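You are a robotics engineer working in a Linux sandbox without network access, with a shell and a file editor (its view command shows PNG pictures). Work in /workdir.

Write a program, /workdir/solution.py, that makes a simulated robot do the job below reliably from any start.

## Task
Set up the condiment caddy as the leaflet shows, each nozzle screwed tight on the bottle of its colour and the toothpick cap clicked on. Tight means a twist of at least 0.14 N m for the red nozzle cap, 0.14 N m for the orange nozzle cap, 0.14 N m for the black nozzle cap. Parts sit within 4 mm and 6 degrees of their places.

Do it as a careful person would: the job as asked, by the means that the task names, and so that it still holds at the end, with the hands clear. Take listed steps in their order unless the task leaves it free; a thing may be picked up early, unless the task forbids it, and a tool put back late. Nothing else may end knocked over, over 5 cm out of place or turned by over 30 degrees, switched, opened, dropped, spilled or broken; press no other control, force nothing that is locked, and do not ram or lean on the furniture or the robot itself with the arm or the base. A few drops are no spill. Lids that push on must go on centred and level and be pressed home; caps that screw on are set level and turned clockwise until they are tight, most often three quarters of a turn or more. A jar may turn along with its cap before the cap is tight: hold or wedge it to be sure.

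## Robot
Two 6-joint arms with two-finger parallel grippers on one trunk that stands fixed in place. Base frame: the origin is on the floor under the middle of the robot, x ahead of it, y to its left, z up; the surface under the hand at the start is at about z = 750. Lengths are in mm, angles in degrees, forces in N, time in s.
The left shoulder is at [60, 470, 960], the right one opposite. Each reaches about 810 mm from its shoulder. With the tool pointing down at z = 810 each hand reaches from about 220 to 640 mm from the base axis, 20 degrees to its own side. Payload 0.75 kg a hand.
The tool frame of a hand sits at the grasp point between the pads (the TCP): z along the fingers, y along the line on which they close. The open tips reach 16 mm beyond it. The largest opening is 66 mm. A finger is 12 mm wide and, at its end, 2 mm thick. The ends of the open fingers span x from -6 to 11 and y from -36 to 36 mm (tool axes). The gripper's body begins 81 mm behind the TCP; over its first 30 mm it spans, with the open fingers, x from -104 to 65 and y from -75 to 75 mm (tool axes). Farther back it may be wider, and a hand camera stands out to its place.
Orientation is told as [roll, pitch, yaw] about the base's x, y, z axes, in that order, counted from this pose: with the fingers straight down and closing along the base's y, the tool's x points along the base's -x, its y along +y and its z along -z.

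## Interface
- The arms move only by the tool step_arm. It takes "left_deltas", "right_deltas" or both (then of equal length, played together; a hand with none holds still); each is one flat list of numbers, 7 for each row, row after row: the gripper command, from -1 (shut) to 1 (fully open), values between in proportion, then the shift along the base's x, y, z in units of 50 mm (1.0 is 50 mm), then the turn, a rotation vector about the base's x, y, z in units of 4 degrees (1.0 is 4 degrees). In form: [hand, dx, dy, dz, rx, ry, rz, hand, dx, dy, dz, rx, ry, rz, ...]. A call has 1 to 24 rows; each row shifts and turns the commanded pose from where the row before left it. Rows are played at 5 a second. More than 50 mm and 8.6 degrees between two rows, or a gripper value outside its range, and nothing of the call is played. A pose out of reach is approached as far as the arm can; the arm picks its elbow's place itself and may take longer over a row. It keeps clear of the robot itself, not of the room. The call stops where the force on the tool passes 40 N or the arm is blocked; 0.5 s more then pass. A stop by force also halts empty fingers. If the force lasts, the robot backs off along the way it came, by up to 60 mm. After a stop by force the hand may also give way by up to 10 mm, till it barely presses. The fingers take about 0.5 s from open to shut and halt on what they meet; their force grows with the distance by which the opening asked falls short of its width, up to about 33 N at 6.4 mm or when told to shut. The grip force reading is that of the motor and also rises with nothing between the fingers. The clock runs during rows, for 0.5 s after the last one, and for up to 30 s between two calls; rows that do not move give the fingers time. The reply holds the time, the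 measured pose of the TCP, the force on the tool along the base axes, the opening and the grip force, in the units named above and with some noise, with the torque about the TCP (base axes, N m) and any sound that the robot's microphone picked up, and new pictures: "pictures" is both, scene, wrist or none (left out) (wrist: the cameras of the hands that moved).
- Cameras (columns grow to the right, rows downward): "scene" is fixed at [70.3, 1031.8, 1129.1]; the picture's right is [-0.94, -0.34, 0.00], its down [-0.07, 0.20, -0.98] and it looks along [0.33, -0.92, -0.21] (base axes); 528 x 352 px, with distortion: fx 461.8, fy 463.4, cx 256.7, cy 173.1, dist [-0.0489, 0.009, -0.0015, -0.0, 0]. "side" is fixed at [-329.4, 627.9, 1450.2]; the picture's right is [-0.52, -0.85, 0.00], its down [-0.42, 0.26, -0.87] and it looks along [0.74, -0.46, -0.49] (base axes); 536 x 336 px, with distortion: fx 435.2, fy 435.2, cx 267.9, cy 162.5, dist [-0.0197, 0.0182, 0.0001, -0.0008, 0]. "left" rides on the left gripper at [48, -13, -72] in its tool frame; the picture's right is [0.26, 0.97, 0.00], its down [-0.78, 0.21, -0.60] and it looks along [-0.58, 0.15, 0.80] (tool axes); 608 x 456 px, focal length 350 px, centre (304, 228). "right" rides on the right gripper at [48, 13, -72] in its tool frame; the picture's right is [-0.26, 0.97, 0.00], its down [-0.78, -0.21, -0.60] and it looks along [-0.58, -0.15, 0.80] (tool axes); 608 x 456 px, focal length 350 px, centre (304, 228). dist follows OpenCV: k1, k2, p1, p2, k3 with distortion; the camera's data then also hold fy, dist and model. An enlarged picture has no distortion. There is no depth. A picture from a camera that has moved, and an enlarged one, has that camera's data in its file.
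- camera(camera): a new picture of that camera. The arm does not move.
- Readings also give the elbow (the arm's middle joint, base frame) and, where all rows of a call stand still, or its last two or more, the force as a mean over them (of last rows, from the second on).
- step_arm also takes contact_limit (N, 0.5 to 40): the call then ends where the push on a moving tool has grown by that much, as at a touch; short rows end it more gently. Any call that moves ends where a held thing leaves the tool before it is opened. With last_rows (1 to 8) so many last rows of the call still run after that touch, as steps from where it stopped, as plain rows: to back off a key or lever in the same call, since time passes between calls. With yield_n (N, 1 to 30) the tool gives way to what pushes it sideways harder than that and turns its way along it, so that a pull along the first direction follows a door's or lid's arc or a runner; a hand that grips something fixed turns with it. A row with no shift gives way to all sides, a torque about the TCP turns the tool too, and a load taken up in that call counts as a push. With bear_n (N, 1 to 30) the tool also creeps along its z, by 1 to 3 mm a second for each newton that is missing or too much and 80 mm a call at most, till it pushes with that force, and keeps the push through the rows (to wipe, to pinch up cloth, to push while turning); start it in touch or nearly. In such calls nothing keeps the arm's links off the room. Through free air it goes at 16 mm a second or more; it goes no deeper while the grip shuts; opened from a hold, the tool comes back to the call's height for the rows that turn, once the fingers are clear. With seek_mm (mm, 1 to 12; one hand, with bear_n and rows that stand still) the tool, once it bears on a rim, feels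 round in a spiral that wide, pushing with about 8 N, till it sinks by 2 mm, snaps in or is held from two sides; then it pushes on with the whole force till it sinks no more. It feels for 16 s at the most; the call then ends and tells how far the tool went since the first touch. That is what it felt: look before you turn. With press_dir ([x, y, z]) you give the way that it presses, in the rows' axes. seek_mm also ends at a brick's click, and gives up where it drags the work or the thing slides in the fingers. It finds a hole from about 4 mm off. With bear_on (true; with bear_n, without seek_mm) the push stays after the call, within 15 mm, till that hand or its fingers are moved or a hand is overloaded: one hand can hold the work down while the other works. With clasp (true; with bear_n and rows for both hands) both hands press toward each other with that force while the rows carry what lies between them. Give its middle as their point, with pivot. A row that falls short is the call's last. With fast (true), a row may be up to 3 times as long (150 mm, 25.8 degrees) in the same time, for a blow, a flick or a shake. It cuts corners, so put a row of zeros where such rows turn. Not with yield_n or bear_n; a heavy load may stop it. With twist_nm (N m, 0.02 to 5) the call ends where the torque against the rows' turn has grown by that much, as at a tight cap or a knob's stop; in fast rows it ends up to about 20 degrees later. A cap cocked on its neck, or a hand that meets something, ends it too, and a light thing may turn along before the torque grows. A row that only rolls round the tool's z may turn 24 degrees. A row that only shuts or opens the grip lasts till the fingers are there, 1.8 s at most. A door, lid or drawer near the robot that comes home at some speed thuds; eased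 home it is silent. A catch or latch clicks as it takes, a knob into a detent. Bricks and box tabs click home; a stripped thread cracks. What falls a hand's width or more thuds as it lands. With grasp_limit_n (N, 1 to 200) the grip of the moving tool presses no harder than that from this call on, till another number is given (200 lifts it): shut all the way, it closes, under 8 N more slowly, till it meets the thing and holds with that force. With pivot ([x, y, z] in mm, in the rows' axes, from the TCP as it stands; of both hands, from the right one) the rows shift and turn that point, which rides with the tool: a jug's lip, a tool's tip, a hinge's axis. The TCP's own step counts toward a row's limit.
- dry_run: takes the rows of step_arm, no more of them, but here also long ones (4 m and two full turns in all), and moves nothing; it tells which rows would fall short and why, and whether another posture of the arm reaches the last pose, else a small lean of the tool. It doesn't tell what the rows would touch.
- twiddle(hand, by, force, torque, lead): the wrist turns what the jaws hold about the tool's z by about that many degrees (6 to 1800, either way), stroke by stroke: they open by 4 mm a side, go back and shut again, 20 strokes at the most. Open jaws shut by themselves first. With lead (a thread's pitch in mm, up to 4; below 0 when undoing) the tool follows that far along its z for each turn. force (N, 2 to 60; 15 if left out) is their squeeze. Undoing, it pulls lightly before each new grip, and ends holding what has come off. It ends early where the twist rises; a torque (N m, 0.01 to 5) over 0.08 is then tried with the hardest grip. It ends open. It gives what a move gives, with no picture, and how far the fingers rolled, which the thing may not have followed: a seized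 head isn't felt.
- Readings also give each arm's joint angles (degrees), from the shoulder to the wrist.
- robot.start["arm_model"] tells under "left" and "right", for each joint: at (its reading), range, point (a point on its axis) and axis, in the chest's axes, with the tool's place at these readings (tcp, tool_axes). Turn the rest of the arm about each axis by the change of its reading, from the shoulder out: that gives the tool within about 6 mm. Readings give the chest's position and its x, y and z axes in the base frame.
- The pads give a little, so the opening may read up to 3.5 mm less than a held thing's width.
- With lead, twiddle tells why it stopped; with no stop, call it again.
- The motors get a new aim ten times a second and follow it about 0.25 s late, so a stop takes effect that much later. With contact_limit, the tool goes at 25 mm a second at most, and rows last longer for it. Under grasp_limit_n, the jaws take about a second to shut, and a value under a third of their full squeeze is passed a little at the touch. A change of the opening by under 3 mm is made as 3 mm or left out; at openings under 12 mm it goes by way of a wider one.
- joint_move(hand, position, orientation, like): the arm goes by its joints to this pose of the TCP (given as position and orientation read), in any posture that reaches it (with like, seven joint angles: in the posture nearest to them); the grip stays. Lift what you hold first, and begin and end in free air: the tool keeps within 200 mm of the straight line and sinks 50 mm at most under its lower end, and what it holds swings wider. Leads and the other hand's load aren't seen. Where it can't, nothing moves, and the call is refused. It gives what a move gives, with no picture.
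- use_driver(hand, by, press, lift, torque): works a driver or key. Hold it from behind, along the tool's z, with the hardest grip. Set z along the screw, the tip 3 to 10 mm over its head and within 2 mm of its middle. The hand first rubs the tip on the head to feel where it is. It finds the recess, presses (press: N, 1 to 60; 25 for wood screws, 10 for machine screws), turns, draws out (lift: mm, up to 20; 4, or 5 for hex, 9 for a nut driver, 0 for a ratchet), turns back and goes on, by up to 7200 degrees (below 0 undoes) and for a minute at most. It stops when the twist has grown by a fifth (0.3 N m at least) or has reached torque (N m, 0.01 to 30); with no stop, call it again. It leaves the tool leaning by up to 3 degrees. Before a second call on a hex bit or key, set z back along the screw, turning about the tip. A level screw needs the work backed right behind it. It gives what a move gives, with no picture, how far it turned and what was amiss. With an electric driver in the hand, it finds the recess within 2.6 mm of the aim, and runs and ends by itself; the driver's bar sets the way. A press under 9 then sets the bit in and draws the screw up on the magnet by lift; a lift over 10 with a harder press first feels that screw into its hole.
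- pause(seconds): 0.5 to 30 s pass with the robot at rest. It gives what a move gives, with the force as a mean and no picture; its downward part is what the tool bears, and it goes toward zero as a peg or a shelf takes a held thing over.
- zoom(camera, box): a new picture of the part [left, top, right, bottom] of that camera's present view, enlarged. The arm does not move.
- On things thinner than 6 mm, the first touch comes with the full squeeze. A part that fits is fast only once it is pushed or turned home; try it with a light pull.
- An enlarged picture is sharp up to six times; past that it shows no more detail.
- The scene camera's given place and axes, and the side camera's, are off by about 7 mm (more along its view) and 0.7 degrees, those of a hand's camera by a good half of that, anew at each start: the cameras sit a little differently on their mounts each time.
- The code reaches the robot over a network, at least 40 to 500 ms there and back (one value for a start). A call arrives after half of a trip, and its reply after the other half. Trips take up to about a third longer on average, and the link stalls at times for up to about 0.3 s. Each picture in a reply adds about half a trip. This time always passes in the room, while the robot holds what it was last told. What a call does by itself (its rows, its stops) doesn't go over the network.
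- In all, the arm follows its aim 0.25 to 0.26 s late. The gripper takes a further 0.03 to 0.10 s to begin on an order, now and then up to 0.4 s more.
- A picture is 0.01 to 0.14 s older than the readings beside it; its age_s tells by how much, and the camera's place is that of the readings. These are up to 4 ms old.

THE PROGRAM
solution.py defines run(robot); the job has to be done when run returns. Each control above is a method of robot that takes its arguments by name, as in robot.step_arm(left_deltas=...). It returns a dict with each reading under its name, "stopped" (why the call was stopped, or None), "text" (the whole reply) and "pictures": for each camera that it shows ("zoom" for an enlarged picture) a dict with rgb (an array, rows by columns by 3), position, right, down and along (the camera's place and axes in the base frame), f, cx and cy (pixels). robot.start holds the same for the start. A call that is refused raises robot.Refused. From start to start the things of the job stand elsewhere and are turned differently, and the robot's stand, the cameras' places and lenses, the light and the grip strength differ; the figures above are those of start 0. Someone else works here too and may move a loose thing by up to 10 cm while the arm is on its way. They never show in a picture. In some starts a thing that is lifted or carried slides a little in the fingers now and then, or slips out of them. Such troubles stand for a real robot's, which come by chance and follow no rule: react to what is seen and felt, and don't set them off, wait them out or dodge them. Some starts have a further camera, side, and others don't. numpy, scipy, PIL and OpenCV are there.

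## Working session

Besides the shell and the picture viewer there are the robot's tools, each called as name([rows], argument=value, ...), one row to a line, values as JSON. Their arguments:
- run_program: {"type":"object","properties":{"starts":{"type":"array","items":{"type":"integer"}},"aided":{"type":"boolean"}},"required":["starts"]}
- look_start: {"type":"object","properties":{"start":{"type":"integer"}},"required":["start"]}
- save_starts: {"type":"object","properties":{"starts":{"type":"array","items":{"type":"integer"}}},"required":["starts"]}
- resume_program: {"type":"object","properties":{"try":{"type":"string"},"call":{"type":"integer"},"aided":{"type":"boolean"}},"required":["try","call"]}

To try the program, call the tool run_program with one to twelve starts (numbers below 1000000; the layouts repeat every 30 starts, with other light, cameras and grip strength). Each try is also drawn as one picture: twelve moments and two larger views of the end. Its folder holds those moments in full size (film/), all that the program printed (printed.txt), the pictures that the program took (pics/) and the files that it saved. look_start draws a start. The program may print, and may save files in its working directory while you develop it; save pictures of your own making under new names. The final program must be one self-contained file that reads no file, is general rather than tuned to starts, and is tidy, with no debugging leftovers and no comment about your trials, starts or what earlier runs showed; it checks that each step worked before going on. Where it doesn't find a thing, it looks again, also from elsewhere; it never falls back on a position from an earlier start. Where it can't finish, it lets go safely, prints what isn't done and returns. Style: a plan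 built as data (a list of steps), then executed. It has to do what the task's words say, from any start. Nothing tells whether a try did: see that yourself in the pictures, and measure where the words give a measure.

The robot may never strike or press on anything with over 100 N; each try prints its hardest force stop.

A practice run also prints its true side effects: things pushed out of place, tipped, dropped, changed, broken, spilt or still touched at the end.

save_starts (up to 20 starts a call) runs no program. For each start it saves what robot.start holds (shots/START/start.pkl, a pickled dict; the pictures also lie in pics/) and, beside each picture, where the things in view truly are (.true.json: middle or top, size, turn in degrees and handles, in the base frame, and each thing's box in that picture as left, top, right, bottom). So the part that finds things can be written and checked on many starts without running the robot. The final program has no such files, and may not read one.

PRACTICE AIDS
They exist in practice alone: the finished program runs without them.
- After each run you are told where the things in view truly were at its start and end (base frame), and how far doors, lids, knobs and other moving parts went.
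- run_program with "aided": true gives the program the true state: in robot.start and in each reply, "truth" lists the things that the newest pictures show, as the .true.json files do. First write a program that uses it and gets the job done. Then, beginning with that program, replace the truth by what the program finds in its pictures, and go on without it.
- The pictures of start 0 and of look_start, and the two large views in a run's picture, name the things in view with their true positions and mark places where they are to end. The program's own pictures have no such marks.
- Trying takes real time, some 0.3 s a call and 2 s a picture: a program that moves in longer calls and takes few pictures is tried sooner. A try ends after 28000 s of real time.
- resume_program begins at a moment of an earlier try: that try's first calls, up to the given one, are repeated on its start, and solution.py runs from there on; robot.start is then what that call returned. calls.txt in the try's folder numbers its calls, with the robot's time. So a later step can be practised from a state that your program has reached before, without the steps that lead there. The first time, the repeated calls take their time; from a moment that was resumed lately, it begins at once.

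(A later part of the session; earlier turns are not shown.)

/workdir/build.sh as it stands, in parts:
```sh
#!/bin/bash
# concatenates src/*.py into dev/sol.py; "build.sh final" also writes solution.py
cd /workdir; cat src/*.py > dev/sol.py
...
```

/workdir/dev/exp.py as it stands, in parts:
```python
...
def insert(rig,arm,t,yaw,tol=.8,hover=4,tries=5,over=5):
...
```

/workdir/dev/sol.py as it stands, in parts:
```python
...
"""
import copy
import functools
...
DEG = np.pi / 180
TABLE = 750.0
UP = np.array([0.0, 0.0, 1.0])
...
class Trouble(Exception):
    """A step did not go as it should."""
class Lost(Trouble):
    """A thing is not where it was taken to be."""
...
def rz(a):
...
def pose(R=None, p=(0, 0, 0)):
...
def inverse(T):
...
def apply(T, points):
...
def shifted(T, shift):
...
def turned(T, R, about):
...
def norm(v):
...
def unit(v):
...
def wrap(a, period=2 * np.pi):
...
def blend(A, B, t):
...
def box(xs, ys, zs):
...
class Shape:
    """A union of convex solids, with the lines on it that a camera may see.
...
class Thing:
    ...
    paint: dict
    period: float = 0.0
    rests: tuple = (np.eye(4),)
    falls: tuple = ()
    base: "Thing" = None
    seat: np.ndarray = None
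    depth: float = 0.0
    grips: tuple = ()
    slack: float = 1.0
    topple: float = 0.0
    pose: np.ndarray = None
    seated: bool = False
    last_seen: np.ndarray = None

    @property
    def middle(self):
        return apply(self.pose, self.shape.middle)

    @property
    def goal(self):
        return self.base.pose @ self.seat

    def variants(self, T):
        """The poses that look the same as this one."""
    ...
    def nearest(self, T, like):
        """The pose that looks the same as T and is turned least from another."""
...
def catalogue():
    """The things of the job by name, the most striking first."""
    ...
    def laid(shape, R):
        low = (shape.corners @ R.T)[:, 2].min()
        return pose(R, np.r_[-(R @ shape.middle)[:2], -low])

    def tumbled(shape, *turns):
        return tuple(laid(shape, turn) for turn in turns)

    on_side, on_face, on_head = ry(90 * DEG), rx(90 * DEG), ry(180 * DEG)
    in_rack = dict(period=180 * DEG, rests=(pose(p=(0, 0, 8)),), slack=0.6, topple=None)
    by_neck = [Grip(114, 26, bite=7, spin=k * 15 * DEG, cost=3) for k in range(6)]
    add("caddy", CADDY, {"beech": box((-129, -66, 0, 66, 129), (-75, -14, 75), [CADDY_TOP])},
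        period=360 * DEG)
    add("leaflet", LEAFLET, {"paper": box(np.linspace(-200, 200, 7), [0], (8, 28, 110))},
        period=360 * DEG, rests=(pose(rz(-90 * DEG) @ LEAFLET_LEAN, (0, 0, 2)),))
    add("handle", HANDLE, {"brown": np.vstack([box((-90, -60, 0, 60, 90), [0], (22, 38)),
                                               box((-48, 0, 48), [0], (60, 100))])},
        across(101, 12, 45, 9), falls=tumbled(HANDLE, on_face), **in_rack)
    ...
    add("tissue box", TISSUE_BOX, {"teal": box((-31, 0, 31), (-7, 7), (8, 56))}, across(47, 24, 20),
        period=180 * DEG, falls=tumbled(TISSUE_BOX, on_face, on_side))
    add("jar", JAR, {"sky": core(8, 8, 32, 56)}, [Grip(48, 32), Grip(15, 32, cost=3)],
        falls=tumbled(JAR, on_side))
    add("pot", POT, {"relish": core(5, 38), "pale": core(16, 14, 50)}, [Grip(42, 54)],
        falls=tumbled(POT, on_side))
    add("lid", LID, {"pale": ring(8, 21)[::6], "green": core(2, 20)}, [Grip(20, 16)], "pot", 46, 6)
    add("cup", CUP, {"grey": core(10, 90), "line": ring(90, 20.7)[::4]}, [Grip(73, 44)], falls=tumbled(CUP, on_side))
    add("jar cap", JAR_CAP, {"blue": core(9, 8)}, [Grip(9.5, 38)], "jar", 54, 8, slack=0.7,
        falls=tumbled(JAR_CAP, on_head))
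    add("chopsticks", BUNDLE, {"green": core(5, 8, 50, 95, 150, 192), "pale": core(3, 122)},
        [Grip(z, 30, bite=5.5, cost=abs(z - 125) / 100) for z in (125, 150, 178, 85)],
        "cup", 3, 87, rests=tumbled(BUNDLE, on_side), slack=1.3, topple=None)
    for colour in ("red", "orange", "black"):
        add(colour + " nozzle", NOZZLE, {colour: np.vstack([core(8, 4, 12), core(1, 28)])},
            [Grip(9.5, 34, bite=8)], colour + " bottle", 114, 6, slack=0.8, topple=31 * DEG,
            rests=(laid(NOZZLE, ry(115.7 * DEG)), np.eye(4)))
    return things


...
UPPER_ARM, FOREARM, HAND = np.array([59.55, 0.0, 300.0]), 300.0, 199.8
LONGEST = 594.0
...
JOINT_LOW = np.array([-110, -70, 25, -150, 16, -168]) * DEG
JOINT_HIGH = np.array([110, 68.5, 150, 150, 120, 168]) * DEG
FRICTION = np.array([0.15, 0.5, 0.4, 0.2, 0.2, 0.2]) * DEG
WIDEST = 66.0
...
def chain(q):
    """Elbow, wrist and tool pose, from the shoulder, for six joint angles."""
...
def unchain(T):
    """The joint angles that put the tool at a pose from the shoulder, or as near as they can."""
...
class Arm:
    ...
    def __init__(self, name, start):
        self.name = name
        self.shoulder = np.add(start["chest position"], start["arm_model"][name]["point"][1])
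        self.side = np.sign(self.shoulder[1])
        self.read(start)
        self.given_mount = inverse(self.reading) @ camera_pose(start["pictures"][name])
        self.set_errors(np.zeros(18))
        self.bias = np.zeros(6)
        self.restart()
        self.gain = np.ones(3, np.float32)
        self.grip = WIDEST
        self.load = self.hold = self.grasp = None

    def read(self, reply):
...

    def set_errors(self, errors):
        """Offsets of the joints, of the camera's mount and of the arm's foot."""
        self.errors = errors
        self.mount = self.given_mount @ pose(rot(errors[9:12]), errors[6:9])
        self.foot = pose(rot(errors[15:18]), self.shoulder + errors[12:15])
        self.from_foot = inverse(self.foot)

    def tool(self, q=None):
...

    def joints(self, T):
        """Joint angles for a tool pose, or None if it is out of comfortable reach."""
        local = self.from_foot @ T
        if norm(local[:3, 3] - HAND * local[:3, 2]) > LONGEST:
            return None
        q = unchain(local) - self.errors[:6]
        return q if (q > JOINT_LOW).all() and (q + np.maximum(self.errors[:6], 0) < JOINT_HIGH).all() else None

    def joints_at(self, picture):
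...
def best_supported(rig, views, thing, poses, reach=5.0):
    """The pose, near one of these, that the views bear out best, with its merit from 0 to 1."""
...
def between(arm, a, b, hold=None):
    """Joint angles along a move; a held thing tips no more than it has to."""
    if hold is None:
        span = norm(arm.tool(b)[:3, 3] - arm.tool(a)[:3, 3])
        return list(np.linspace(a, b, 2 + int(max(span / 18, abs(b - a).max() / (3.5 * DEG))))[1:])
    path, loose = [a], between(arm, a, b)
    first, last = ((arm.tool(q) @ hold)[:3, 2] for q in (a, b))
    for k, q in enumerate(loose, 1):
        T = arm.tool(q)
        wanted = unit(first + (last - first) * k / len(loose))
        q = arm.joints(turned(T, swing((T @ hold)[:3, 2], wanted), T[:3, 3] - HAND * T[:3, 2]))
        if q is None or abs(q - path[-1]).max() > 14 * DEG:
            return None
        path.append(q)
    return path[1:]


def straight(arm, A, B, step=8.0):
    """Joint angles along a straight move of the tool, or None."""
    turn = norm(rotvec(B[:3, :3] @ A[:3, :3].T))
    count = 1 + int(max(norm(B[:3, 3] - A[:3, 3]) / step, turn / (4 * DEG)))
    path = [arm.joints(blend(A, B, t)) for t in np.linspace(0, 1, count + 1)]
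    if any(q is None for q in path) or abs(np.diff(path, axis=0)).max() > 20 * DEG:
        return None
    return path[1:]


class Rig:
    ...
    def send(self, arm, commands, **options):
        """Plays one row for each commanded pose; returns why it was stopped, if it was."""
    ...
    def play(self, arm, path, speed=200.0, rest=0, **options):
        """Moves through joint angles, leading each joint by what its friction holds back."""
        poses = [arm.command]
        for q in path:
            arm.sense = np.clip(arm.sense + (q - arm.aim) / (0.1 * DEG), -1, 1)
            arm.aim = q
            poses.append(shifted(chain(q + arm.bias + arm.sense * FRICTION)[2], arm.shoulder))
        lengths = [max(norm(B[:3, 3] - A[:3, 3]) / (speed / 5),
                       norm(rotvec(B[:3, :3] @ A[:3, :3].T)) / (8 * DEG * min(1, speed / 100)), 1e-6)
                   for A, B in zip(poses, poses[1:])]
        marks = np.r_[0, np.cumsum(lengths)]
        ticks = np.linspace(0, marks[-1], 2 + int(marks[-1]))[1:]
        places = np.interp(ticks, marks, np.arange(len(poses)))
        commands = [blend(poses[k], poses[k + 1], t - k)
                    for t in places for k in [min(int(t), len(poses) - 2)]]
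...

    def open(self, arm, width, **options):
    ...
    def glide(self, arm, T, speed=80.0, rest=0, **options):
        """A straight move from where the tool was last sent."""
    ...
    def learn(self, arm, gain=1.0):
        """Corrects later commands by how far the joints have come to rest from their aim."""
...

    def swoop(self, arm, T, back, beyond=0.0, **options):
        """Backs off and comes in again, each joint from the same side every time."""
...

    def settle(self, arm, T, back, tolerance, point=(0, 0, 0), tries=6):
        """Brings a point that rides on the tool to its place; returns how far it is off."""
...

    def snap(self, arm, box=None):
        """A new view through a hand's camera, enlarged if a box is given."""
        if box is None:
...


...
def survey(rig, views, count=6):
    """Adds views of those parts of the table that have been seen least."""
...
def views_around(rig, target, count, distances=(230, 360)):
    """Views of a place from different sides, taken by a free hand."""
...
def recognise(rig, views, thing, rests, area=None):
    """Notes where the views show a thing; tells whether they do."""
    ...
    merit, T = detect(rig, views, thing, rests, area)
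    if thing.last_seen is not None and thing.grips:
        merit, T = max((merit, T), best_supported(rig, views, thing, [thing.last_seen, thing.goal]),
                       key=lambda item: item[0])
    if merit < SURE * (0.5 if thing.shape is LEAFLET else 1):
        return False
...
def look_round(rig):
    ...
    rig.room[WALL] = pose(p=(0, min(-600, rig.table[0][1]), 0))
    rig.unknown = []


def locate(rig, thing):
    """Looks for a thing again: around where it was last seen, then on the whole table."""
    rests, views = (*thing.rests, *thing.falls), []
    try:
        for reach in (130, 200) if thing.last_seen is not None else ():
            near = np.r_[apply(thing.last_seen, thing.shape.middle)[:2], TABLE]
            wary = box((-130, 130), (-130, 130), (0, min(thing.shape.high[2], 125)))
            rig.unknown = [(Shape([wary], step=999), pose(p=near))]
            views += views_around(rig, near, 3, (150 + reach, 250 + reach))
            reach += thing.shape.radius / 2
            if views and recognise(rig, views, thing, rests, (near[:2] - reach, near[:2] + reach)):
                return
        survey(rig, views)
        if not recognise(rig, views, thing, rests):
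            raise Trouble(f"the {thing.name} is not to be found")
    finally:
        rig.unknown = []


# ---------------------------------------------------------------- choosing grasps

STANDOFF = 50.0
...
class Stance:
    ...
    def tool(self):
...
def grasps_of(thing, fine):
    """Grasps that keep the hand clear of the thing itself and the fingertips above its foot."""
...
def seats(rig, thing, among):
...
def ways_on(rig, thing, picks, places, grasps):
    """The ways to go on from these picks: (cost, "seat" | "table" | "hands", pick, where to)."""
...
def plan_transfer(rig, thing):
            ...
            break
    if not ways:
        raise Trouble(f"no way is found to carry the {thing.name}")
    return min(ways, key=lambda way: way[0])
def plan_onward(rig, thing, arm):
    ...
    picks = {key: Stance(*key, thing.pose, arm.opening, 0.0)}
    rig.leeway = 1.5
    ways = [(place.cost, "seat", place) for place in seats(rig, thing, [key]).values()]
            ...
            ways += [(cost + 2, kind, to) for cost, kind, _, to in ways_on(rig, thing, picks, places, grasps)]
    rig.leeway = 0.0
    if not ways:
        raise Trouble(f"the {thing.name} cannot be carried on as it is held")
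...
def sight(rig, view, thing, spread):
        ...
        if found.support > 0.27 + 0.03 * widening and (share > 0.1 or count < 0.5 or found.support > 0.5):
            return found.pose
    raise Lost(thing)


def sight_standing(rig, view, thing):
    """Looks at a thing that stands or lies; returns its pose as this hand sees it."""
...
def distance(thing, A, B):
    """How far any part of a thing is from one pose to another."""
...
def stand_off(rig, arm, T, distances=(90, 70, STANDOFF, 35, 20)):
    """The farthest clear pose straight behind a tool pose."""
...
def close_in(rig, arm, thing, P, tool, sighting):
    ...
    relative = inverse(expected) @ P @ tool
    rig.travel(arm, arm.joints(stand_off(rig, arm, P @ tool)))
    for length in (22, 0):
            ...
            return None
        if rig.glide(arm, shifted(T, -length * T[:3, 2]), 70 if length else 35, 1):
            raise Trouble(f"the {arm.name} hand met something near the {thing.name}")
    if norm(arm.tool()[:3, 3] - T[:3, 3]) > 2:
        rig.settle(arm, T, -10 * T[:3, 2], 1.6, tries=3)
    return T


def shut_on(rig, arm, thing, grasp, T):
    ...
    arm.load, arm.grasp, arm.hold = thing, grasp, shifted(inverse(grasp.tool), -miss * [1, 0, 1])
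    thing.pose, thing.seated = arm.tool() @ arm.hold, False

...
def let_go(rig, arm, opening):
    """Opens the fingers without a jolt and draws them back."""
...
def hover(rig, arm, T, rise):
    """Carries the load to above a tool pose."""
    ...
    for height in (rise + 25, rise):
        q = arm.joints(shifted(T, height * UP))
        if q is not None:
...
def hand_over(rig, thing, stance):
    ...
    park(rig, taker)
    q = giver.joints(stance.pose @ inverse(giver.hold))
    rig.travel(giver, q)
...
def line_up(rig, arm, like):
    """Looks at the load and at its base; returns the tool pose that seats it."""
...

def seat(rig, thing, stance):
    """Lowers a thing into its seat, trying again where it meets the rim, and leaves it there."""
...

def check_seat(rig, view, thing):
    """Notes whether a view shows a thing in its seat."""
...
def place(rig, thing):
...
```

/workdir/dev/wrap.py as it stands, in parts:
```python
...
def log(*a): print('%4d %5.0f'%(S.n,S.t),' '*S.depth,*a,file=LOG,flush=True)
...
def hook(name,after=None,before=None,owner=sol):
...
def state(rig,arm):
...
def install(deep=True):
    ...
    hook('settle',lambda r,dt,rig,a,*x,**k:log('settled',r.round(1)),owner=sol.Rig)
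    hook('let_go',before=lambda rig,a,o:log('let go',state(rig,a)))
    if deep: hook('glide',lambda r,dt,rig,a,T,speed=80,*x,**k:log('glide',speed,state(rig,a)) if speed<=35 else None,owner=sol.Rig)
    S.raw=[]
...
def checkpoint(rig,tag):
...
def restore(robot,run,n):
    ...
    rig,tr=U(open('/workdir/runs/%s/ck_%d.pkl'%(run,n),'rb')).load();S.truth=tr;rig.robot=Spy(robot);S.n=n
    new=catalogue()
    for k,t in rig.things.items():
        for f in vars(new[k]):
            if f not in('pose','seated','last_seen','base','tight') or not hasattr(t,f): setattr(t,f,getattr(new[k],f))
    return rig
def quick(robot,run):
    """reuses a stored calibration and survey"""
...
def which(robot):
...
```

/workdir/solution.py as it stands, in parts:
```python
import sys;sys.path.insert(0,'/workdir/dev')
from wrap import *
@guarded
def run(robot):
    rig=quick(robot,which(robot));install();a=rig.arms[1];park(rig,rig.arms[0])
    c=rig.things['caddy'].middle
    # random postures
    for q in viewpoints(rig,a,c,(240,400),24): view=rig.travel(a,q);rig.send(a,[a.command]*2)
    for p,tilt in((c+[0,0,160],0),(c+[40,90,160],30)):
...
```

```bash
cd /workdir
python3 - <<'E'
p='src/30_arm.py';s=open(p).read()
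s=s.replace("FRICTION = np.array([0.15, 0.5, 0.4, 0.2, 0.2, 0.2])","FRICTION = np.array([0.12, 0.9, 0.45, 0.2, 0.2, 0.2])")
s=s.replace('''    def joints(self, T):
        """Joint angles for a tool pose, or None if it is out of comfortable reach."""
        local = self.from_foot @ T
        if norm(local[:3, 3] - HAND * local[:3, 2]) > LONGEST:
            return None
        q = unchain(local) - self.errors[:6]
        return q if (q > JOINT_LOW).all() and (q + np.maximum(self.errors[:6], 0) < JOINT_HIGH).all() else None
''','''    def joints(self, T, utmost=False):
        """Joint angles for a tool pose, or None if it is out of comfortable or utmost reach."""
        local, utmost = self.from_foot @ T, utmost or self.straining
        if norm(local[:3, 3] - HAND * local[:3, 2]) > LONGEST + 6 * utmost:
            return None
        q = unchain(local) - self.errors[:6]
        room = np.minimum(q - JOINT_LOW, JOINT_HIGH - q - np.maximum(self.errors[:6], 0))
        return q if (room + JOINT_RESERVE * utmost > 0).all() else None
''')
s=s.replace("FRICTION =","JOINT_RESERVE = np.array([5, 1.2, 3, 10, 6, 5]) * DEG\nFRICTION =",1)
s=s.replace("        self.grip = WIDEST\n","        self.grip, self.straining = WIDEST, False\n")
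open(p,'w').write(s)

p='src/50_motion.py';s=open(p).read()
s=s.replace("T[:3, 3] - HAND * T[:3, 2]))\n        if q is None or abs","T[:3, 3] - HAND * T[:3, 2]), True)\n        if q is None or abs")
s=s.replace("[arm.joints(blend(A, B, t)) for","[arm.joints(blend(A, B, t), True) for")
i=s.index('    def swoop(self');j=s.index('    def snap(self')
s=s[:i]+'''    def settle(self, arm, T, back, tolerance, point=(0, 0, 0), tries=3):
        """Brings a point that rides on the tool to its place; returns how far it is off.

        After a miss it backs off and comes in again, so that friction acts the same way.
        """
        stopped = self.glide(arm, T, 35, 1)
        q, far = arm.aim, arm.joints(shifted(T, back), True)
        for attempt in range(tries + 1):
            if stopped:
                raise Trouble(f"the {arm.name} arm was stopped: {stopped}")
            miss = apply(arm.tool(), point) - apply(T, point)
            if attempt == tries or far is None or norm(
                    miss - 0.55 * unit(back) * (miss @ unit(back))) < tolerance:
                return miss
            self.learn(arm, 0.9 - 0.2 * attempt)
            side = np.where(far - q > -0.05 * DEG, 1, -1)
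            self.play(arm, [q + side * np.maximum(abs(far - q), 0.4 * DEG)], 120)
            stopped = self.play(arm, [q], 35, 1)

    @contextlib.contextmanager
    def lenient(self, leeway):
        """Lets plans come nearer to things and to the arms' limits."""
        self.leeway = leeway
        for arm in self.arms:
            arm.straining = True
        try:
            yield
        finally:
            self.leeway = 0.0
            for arm in self.arms:
                arm.straining = False

'''+s[j:]
open(p,'w').write(s)
p='src/00_head.py';s=open(p).read();s=s.replace("import copy","import contextlib\nimport copy");open(p,'w').write(s)

p='src/70_plan.py';s=open(p).read()
i=s.index('    rig.leeway = 1.5');j=s.index('    if not ways:\n        raise Trouble(f"the {thing.name} cannot')
s=s[:i]+'''    with rig.lenient(1.5):
        ways = [(place.cost, "seat", place) for place in seats(rig, thing, [key]).values()]
    for fine in (False, True):
        if min([way[0] for way in ways], default=np.inf) > 6 + 5 * fine:
            grasps = grasps_of(thing, fine)
            places = seats(rig, thing, itertools.product(rig.arms, grasps))
            ways += [(cost + 2, kind, to) for cost, kind, _, to in ways_on(rig, thing, picks, places, grasps)]
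'''+s[j:]
open(p,'w').write(s)

p='src/65_search.py';s=open(p).read()
s=s.replace('''    if thing.last_seen is not None and thing.grips:
        merit, T = max((merit, T), best_supported(rig, views, thing, [thing.last_seen, thing.goal]),
                       key=lambda item: item[0])
''','''    if thing.last_seen is not None:
        likely = [thing.last_seen]
        if thing.grips and norm(thing.last_seen[:2, 3] - thing.goal[:2, 3]) < 25:
            likely.append(thing.goal)
        merit, T = max((merit, T), best_supported(rig, views, thing, likely), key=lambda item: item[0])
        thing.confirmed = T is not None and distance(thing, T, thing.last_seen) < 5
''')
i=s.index('def locate')
s=s[:i]+'''def locate(rig, thing):
    """Looks for a thing again: around where it was last seen, then on the whole table."""
    rests, views = (*thing.rests, *thing.falls), []
    for reach in (130, 220, None) if thing.last_seen is not None else (None,):
        area = None
        if thing.last_seen is not None:
            near = np.r_[apply(thing.last_seen, thing.shape.middle)[:2], TABLE]
            wary = box((-130, 130), (-130, 130), (0, min(thing.shape.high[2], 125)))
            rig.unknown = [(Shape([wary], step=999), pose(p=near))]
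        if reach is None:
            survey(rig, views)
        else:
            views += views_around(rig, near, 3, (130 + reach, 230 + reach))
            area = near[:2] - reach - thing.shape.radius / 2, near[:2] + reach + thing.shape.radius / 2
        rig.unknown = []
        if views and recognise(rig, views, thing, rests, area):
            return
    raise Trouble(f"the {thing.name} is not to be found")


'''
open(p,'w').write(s)
p='src/25_parts.py';s=open(p).read()
s=s.replace("    last_seen: np.ndarray = None\n","    last_seen: np.ndarray = None\n    confirmed: bool = False\n    fastened: bool = False\n")
s=s.replace("    slack: float = 1.0\n","    slack: float = 2.0\n").replace("slack=0.6, topple","slack=1.0, topple").replace("slack=0.7,","slack=1.2,").replace("slack=1.3,","slack=2.0,").replace("slack=0.8,","slack=1.2,")
open(p,'w').write(s)

p='src/80_skills.py';s=open(p).read()
s=s.replace('''            return found.pose
    raise Lost(thing)
''','''            return found.pose
    if not thing.confirmed:
        raise Lost(thing)
    return None
''')
s=s.replace("arm.joints(stand_off(rig, arm, P @ tool))","arm.joints(stand_off(rig, arm, P @ tool), True)")
s=s.replace('''        if rig.glide(arm, shifted(T, -length * T[:3, 2]), 70 if length else 35, 1):
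            raise Trouble(f"the {arm.name} hand met something near the {thing.name}")
    if norm(arm.tool()[:3, 3] - T[:3, 3]) > 2:
        rig.settle(arm, T, -10 * T[:3, 2], 1.6, tries=3)
    return T
''','''        if length and rig.glide(arm, shifted(T, -length * T[:3, 2]), 70, 1):
            raise Trouble(f"the {arm.name} hand met something near the {thing.name}")
    rig.settle(arm, T, -10 * T[:3, 2], 1.8)
    return T
''')
s=s.replace("thing.pose, thing.seated = arm.tool() @ arm.hold, False","thing.pose, thing.seated, thing.confirmed = arm.tool() @ arm.hold, False, False")
s=s.replace("q = arm.joints(shifted(T, height * UP))","q = arm.joints(shifted(T, height * UP), True)")
s=s.replace("giver.joints(stance.pose @ inverse(giver.hold))","giver.joints(stance.pose @ inverse(giver.hold), True)")
i=s.index('def seat(');j=s.index('def check_seat')
s=s[:i]+'''def height_over(arm, T):
    """How far the load is above where it would be with the tool at T."""
    return (arm.tool() @ arm.hold - T @ arm.hold)[2, 3]


def wiggle(rig, arm, T, reach):
    """Rubs the load round on the rim of its seat while pressing it down."""
    point, twist = (T @ arm.hold)[:3, 3], reach / 200 * bool(arm.load.period)
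    path = []
    for k, a in enumerate(np.arange(1, 17) * np.pi / 4):
        radius = reach * np.sin(np.pi * (k + 1) / 16) ** 0.5
        ripple = turned(T, rz(twist * np.sin(1.5 * a)), point)
        path += [arm.joints(shifted(ripple, [radius * np.cos(a), radius * np.sin(a), 0]), True)]
    for q in path:
        if q is None:
            return
    rig.send(arm, [arm.command_for(q) for q in path])


def lower_in(rig, arm, stance):
    """Gets the load past the rim of its seat; returns the tool pose that seats it."""
    thing = arm.load
    depth, entry = thing.depth, min(thing.depth - 2, 5)
    for attempt in range(6):
        T = line_up(rig, arm, stance.pose)
        if norm(T[:3, 3] - stance.tool[:3, 3]) > 20:
            raise Trouble(f"the {thing.name} or its seat has shifted")
        rig.settle(arm, shifted(T, (depth + 6) * UP), 10 * UP, thing.slack, arm.hold[:3, 3])
        pressed = shifted(T, (depth - 10) * UP)
        rig.glide(arm, pressed, 30, 1)
        for reach in (1.5, 2.5, 3.5, None):
            if height_over(arm, T) < depth - entry:
                return T
            if reach:
                wiggle(rig, arm, pressed, reach)
        rig.glide(arm, shifted(T, (depth + 16) * UP), 40, 2)
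    raise Trouble(f"the {thing.name} does not go in")


def seat(rig, thing, stance):
    """Lowers a thing into its seat and leaves it there."""
    arm = stance.arm
    hover(rig, arm, stance.tool, thing.depth + 25)
    rig.glide(arm, shifted(stance.tool, (thing.depth + 18) * UP), 60, 2)
    rig.learn(arm)
    T = lower_in(rig, arm, stance)
    rig.glide(arm, shifted(T, -5 * UP), 35, 1)
    let_go(rig, arm, stance.opening)
    thing.pose = thing.nearest(thing.goal, thing.pose)
    check_seat(rig, rig.snap(arm), thing)


'''+s[j:]
open(p,'w').write(s)
p='src/50_motion.py';s=open(p).read()
s=s.replace('''        poses = [arm.command]
        for q in path:
            arm.sense = np.clip(arm.sense + (q - arm.aim) / (0.1 * DEG), -1, 1)
            arm.aim = q
            poses.append(shifted(chain(q + arm.bias + arm.sense * FRICTION)[2], arm.shoulder))
''','''        poses = [arm.command] + [arm.command_for(q) for q in path]
''').replace('"""Moves through joint angles, leading each joint by what its friction holds back."""','"""Moves through joint angles at an even pace."""')
open(p,'w').write(s)
p='src/30_arm.py';s=open(p).read()
s=s.replace('''    def set_errors(self''','''    def command_for(self, q):
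        """Takes a new aim; returns a command that leads each joint by what its friction holds back."""
        self.sense = np.clip(self.sense + (q - self.aim) / (0.1 * DEG), -1, 1)
        self.aim = q
        return shifted(chain(q + self.bias + self.sense * FRICTION)[2], self.shoulder)

    def set_errors(self''')
open(p,'w').write(s)
p='src/90_job.py';s=open(p).read();s=s.replace("    rig.leeway = 0.0\n","    rig.unknown = []\n");open(p,'w').write(s)
p='dev/wrap.py';s=open(p).read()
s=s.replace("    new=catalogue()\n","    new=catalogue()\n    for a in rig.arms: a.straining=False\n").replace("'tight')","'fastened','confirmed')")
s=s.replace("    hook('let_go'","    hook('wiggle',lambda r,dt,rig,a,T,x:log('wiggled',x,state(rig,a)))\n    hook('let_go'")
s=s.replace("if speed<=35 else None","if speed<=30 or (speed==35 and a.load and 0) else None")
open(p,'w').write(s)
open('solution.py','w').write('''import sys;sys.path.insert(0,'/workdir/dev')
from wrap import *
@guarded
def run(robot):
    rig=quick(robot,which(robot));install()
    for n in ['cup','handle','card','chopsticks']:
        t=rig.things[n];print(t.name,sol.place(rig,t));checkpoint(rig,t.name)
''')
E
./build.sh; python3 -m pyflakes dev/sol.py 2>/dev/null | head
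```

```text
(no output)
```

run_program(starts=[5,0,12,28], aided=true)

```text
start 5: the program ran to its end; ended at 939 s after 599 calls; force stops 0; side effects: none; picture: runs/021_start5/film.png
truly, at the start (base frame, mm): condiment caddy middle [409.0, -42.0, 767.0], turned -90.0 degrees; handle board middle [606.0, 247.0, 813.0], turned -101.0 degrees; table number middle [557.0, 256.0, 793.0], turned -101.0 degrees; chilli sauce bottle middle [284.0, 409.0, 810.0], turned -161.0 degrees; tomato sauce bottle middle [282.0, 253.0, 810.0], turned -144.0 degrees; soy sauce bottle middle [414.0, 351.0, 810.0], turned -151.0 degrees; relish pot middle [326.0, -236.0, 776.0], turned -75.0 degrees; pot lid middle [461.0, -241.0, 763.0], turned 25.0 degrees; chopstick cup middle [566.0, -188.0, 795.0], turned -22.0 degrees; chopstick bundle middle [271.0, -16.0, 763.0], turned 172.0 degrees; toothpick jar middle [430.0, -370.0, 781.0], turned 12.0 degrees; tissue box middle [341.0, -383.0, 781.0], turned -40.0 degrees; red nozzle cap middle [367.0, 176.0, 762.0], turned -5.0 degrees; orange nozzle cap middle [244.0, 127.0, 762.0], turned -136.0 degrees; black nozzle cap middle [467.0, 162.0, 762.0], turned -167.0 degrees; toothpick jar cap middle [263.0, -336.0, 757.0], turned 98.0 degrees
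truly, at the end (base frame, mm): condiment caddy middle [409.0, -41.0, 767.0], turned -90.0 degrees; handle board middle [408.0, -40.0, 813.0], turned -90.0 degrees; table number middle [363.0, -115.0, 786.0], turned 26.0 degrees; chilli sauce bottle middle [284.0, 409.0, 810.0], turned -161.0 degrees; tomato sauce bottle middle [282.0, 253.0, 810.0], turned -144.0 degrees; soy sauce bottle middle [414.0, 351.0, 810.0], turned -151.0 degrees; relish pot middle [326.0, -236.0, 776.0], turned -75.0 degrees; pot lid middle [461.0, -241.0, 763.0], turned 25.0 degrees; chopstick cup middle [453.0, -26.0, 803.0], turned -14.0 degrees; chopstick bundle middle [451.0, -28.0, 862.0], turned -14.0 degrees; toothpick jar middle [430.0, -370.0, 781.0], turned 12.0 degrees; tissue box middle [341.0, -383.0, 781.0], turned -40.0 degrees; red nozzle cap middle [367.0, 176.0, 762.0], turned -5.0 degrees; orange nozzle cap middle [244.0, 127.0, 762.0], turned -136.0 degrees; black nozzle cap middle [467.0, 162.0, 762.0], turned -167.0 degrees; toothpick jar cap middle [263.0, -336.0, 757.0], turned 98.0 degrees
cup True
handle True
the card is not where it should be
the card is not to be found
the card is not to be found
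the card is not to be found
the card is not to be found
the card is not where it should be
no way is found to carry the card
no way is found to carry the card
no way is found to carry the card
card False
the cup is not where it should be
chopsticks True
599 calls 939 s sim 1404 s real 99 s cpu

start 0: the program ran to its end; ended at 1316 s after 854 calls; force stops 0; side effects: none; picture: runs/021_start0/film.png
truly, at the start (base frame, mm): condiment caddy middle [494.0, -158.0, 767.0], turned -91.0 degrees; handle board middle [678.0, 144.0, 813.0], turned -74.0 degrees; table number middle [629.0, 131.0, 793.0], turned -74.0 degrees; chilli sauce bottle middle [446.0, 116.0, 810.0], turned 122.0 degrees; tomato sauce bottle middle [521.0, 311.0, 810.0], turned 25.0 degrees; soy sauce bottle middle [368.0, 102.0, 810.0], turned -12.0 degrees; relish pot middle [287.0, -357.0, 776.0], turned -63.0 degrees; pot lid middle [327.0, -227.0, 763.0], turned 86.0 degrees; chopstick cup middle [507.0, -337.0, 795.0], turned 16.0 degrees; chopstick bundle middle [312.0, -74.0, 763.0], turned -173.0 degrees; toothpick jar middle [440.0, -491.0, 781.0], turned 49.0 degrees; tissue box middle [396.0, -423.0, 781.0], turned 19.0 degrees; red nozzle cap middle [346.0, 182.0, 762.0], turned 97.0 degrees; orange nozzle cap middle [369.0, 243.0, 762.0], turned 152.0 degrees; black nozzle cap middle [670.0, -49.0, 762.0], turned -26.0 degrees; toothpick jar cap middle [507.0, -522.0, 757.0], turned -179.0 degrees
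truly, at the end (base frame, mm): condiment caddy middle [494.0, -157.0, 767.0], turned -91.0 degrees; handle board middle [494.0, -156.0, 813.0], turned 89.0 degrees; table number middle [506.0, -156.0, 819.0], turned -89.0 degrees; chilli sauce bottle middle [446.0, 116.0, 810.0], turned 122.0 degrees; tomato sauce bottle middle [521.0, 311.0, 810.0], turned 25.0 degrees; soy sauce bottle middle [368.0, 102.0, 810.0], turned -12.0 degrees; relish pot middle [287.0, -357.0, 776.0], turned -63.0 degrees; pot lid middle [327.0, -227.0, 763.0], turned 86.0 degrees; chopstick cup middle [538.0, -143.0, 803.0], turned 27.0 degrees; chopstick bundle middle [535.0, -146.0, 862.0], turned 59.0 degrees; toothpick jar middle [440.0, -491.0, 781.0], turned 49.0 degrees; tissue box middle [396.0, -423.0, 781.0], turned 19.0 degrees; red nozzle cap middle [346.0, 182.0, 762.0], turned 97.0 degrees; orange nozzle cap middle [369.0, 243.0, 762.0], turned 152.0 degrees; black nozzle cap middle [670.0, -49.0, 762.0], turned -26.0 degrees; toothpick jar cap middle [507.0, -522.0, 757.0], turned -179.0 degrees
cup True
handle True
the card is not where it should be
the card is not to be found
the card is not to be found
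the card is not to be found
the card is not where it should be
the card is not to be found
the card is not to be found
the card is not to be found
the card is not to be found
the card is not to be found
the card is not to be found
card False
chopsticks True
854 calls 1315 s sim 1991 s real 134 s cpu

start 12: the program ran to its end; ended at 1014 s after 727 calls; force stops 16, the hardest at 42 N; side effects: cd handle on the floor; cd number on the floor; picture: runs/021_start12/film.png
truly, at the start (base frame, mm): condiment caddy middle [497.0, -47.0, 767.0], turned 1.0 degrees; handle board middle [640.0, 284.0, 813.0], turned -88.0 degrees; table number middle [590.0, 283.0, 793.0], turned -88.0 degrees; chilli sauce bottle middle [311.0, 119.0, 810.0], turned -47.0 degrees; tomato sauce bottle middle [411.0, 382.0, 810.0], turned 132.0 degrees; soy sauce bottle middle [623.0, 97.0, 810.0], turned 135.0 degrees; relish pot middle [463.0, -402.0, 776.0], turned 170.0 degrees; pot lid middle [431.0, -183.0, 763.0], turned -15.0 degrees; chopstick cup middle [553.0, -296.0, 795.0], turned -39.0 degrees; chopstick bundle middle [309.0, -30.0, 763.0], turned -172.0 degrees; toothpick jar middle [426.0, -299.0, 781.0], turned 70.0 degrees; tissue box middle [355.0, -401.0, 781.0], turned 9.0 degrees; red nozzle cap middle [290.0, 208.0, 762.0], turned 95.0 degrees; orange nozzle cap middle [469.0, 289.0, 762.0], turned -62.0 degrees; black nozzle cap middle [425.0, 92.0, 762.0], turned 144.0 degrees; toothpick jar cap middle [299.0, -181.0, 757.0], turned 28.0 degrees
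truly, at the end (base frame, mm): condiment caddy middle [448.0, -273.0, 767.0], turned 0.0 degrees; handle board middle [311.0, 158.0, 6.0], turned -100.0 degrees; table number middle [74.0, 286.0, 2.0], turned 94.0 degrees; chilli sauce bottle middle [110.0, 169.0, 69.0], turned 159.0 degrees; tomato sauce bottle middle [411.0, 382.0, 810.0], turned 132.0 degrees; soy sauce bottle middle [623.0, 95.0, 810.0], turned 136.0 degrees; relish pot middle [463.0, -402.0, 776.0], turned 170.0 degrees; pot lid middle [389.0, -381.0, 763.0], turned -12.0 degrees; chopstick cup middle [432.0, -230.0, 803.0], turned -4.0 degrees; chopstick bundle middle [497.0, -85.0, 763.0], turned -37.0 degrees; toothpick jar middle [434.0, -370.0, 781.0], turned 77.0 degrees; tissue box middle [353.0, -415.0, 781.0], turned -10.0 degrees; red nozzle cap middle [290.0, 208.0, 762.0], turned 95.0 degrees; orange nozzle cap middle [469.0, 289.0, 762.0], turned -62.0 degrees; black nozzle cap middle [526.0, 9.0, 772.0], turned 64.0 degrees; toothpick jar cap middle [296.0, -181.0, 757.0], turned 24.0 degrees
cup True
handle True
the left arm was stopped: stopped in row 19 (left hand): the force on the tool passed its limit at 40 N (the readings are from after the stop); the commanded pose is now the measured one
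the left arm was stopped: stopped in row 3 (left hand): the force on the tool passed its limit at 40 N (the readings are from after the stop); the commanded pose is now the measured one
the left arm was stopped: stopped in row 4 (left hand): the force on the tool passed its limit at 40 N (the readings are from after the stop); the commanded pose is now the measured one
the left arm was stopped: stopped in row 10 (left hand): the arm was blocked; the commanded pose is now the measured one
the left arm was stopped: stopped in row 9 (left hand): the force on the tool passed its limit at 42 N (the readings are from after the stop); the commanded pose is now the measured one
the left arm was stopped: stopped in row 5 (left hand): the force on the tool passed its limit at 40 N (the readings are from after the stop); the commanded pose is now the measured one
the left arm was stopped: stopped in row 4 (left hand): the force on the tool passed its limit at 40 N (the readings are from after the stop); the commanded pose is now the measured one
the card is not where it should be
the card is not where it should be
card True
the left hand met something near the chopsticks
the cup is not where it should be
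the chopsticks is not where it should be
the chopsticks is not to be found
the chopsticks is not to be found
the chopsticks is not to be found
the chopsticks is not to be found
the chopsticks is not to be found
the chopsticks is not to be found
the chopsticks is not to be found
chopsticks False
727 calls 1014 s sim 1720 s real 112 s cpu

start 28: the program ran to its end; ended at 236 s after 127 calls; force stops 0; side effects: none; picture: runs/021_start28/film.png
truly, at the start (base frame, mm): condiment caddy middle [408.0, -134.0, 767.0], turned -77.0 degrees; handle board middle [489.0, 199.0, 813.0], turned -95.0 degrees; table number middle [440.0, 203.0, 793.0], turned -95.0 degrees; chilli sauce bottle middle [267.0, 74.0, 810.0], turned 112.0 degrees; tomato sauce bottle middle [571.0, 139.0, 810.0], turned -112.0 degrees; soy sauce bottle middle [399.0, 311.0, 810.0], turned -14.0 degrees; relish pot middle [497.0, -349.0, 776.0], turned 121.0 degrees; pot lid middle [258.0, -352.0, 763.0], turned -139.0 degrees; chopstick cup middle [402.0, -516.0, 795.0], turned -73.0 degrees; chopstick bundle middle [234.0, -93.0, 763.0], turned 177.0 degrees; toothpick jar middle [262.0, -256.0, 781.0], turned 79.0 degrees; tissue box middle [269.0, -485.0, 781.0], turned -23.0 degrees; red nozzle cap middle [346.0, 85.0, 762.0], turned 97.0 degrees; orange nozzle cap middle [326.0, 174.0, 762.0], turned 29.0 degrees; black nozzle cap middle [411.0, 101.0, 762.0], turned 96.0 degrees; toothpick jar cap middle [477.0, -462.0, 757.0], turned -163.0 degrees
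truly, at the end (base frame, mm): condiment caddy middle [408.0, -134.0, 767.0], turned -77.0 degrees; handle board middle [408.0, -133.0, 813.0], turned -77.0 degrees; table number middle [408.0, -134.0, 889.0], turned 103.0 degrees; chilli sauce bottle middle [267.0, 74.0, 810.0], turned 112.0 degrees; tomato sauce bottle middle [571.0, 139.0, 810.0], turned -112.0 degrees; soy sauce bottle middle [399.0, 311.0, 810.0], turned -14.0 degrees; relish pot middle [497.0, -349.0, 776.0], turned 121.0 degrees; pot lid middle [258.0, -352.0, 763.0], turned -139.0 degrees; chopstick cup middle [448.0, -109.0, 803.0], turned -78.0 degrees; chopstick bundle middle [449.0, -105.0, 862.0], turned 91.0 degrees; toothpick jar middle [262.0, -256.0, 781.0], turned 79.0 degrees; tissue box middle [269.0, -485.0, 781.0], turned -23.0 degrees; red nozzle cap middle [346.0, 85.0, 762.0], turned 97.0 degrees; orange nozzle cap middle [326.0, 174.0, 762.0], turned 29.0 degrees; black nozzle cap middle [408.0, 100.0, 762.0], turned 122.0 degrees; toothpick jar cap middle [477.0, -462.0, 757.0], turned -163.0 degrees
cup True
handle True
card True
the chopsticks is not where it should be
chopsticks True
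127 calls 235 s sim 284 s real 22 s cpu
```

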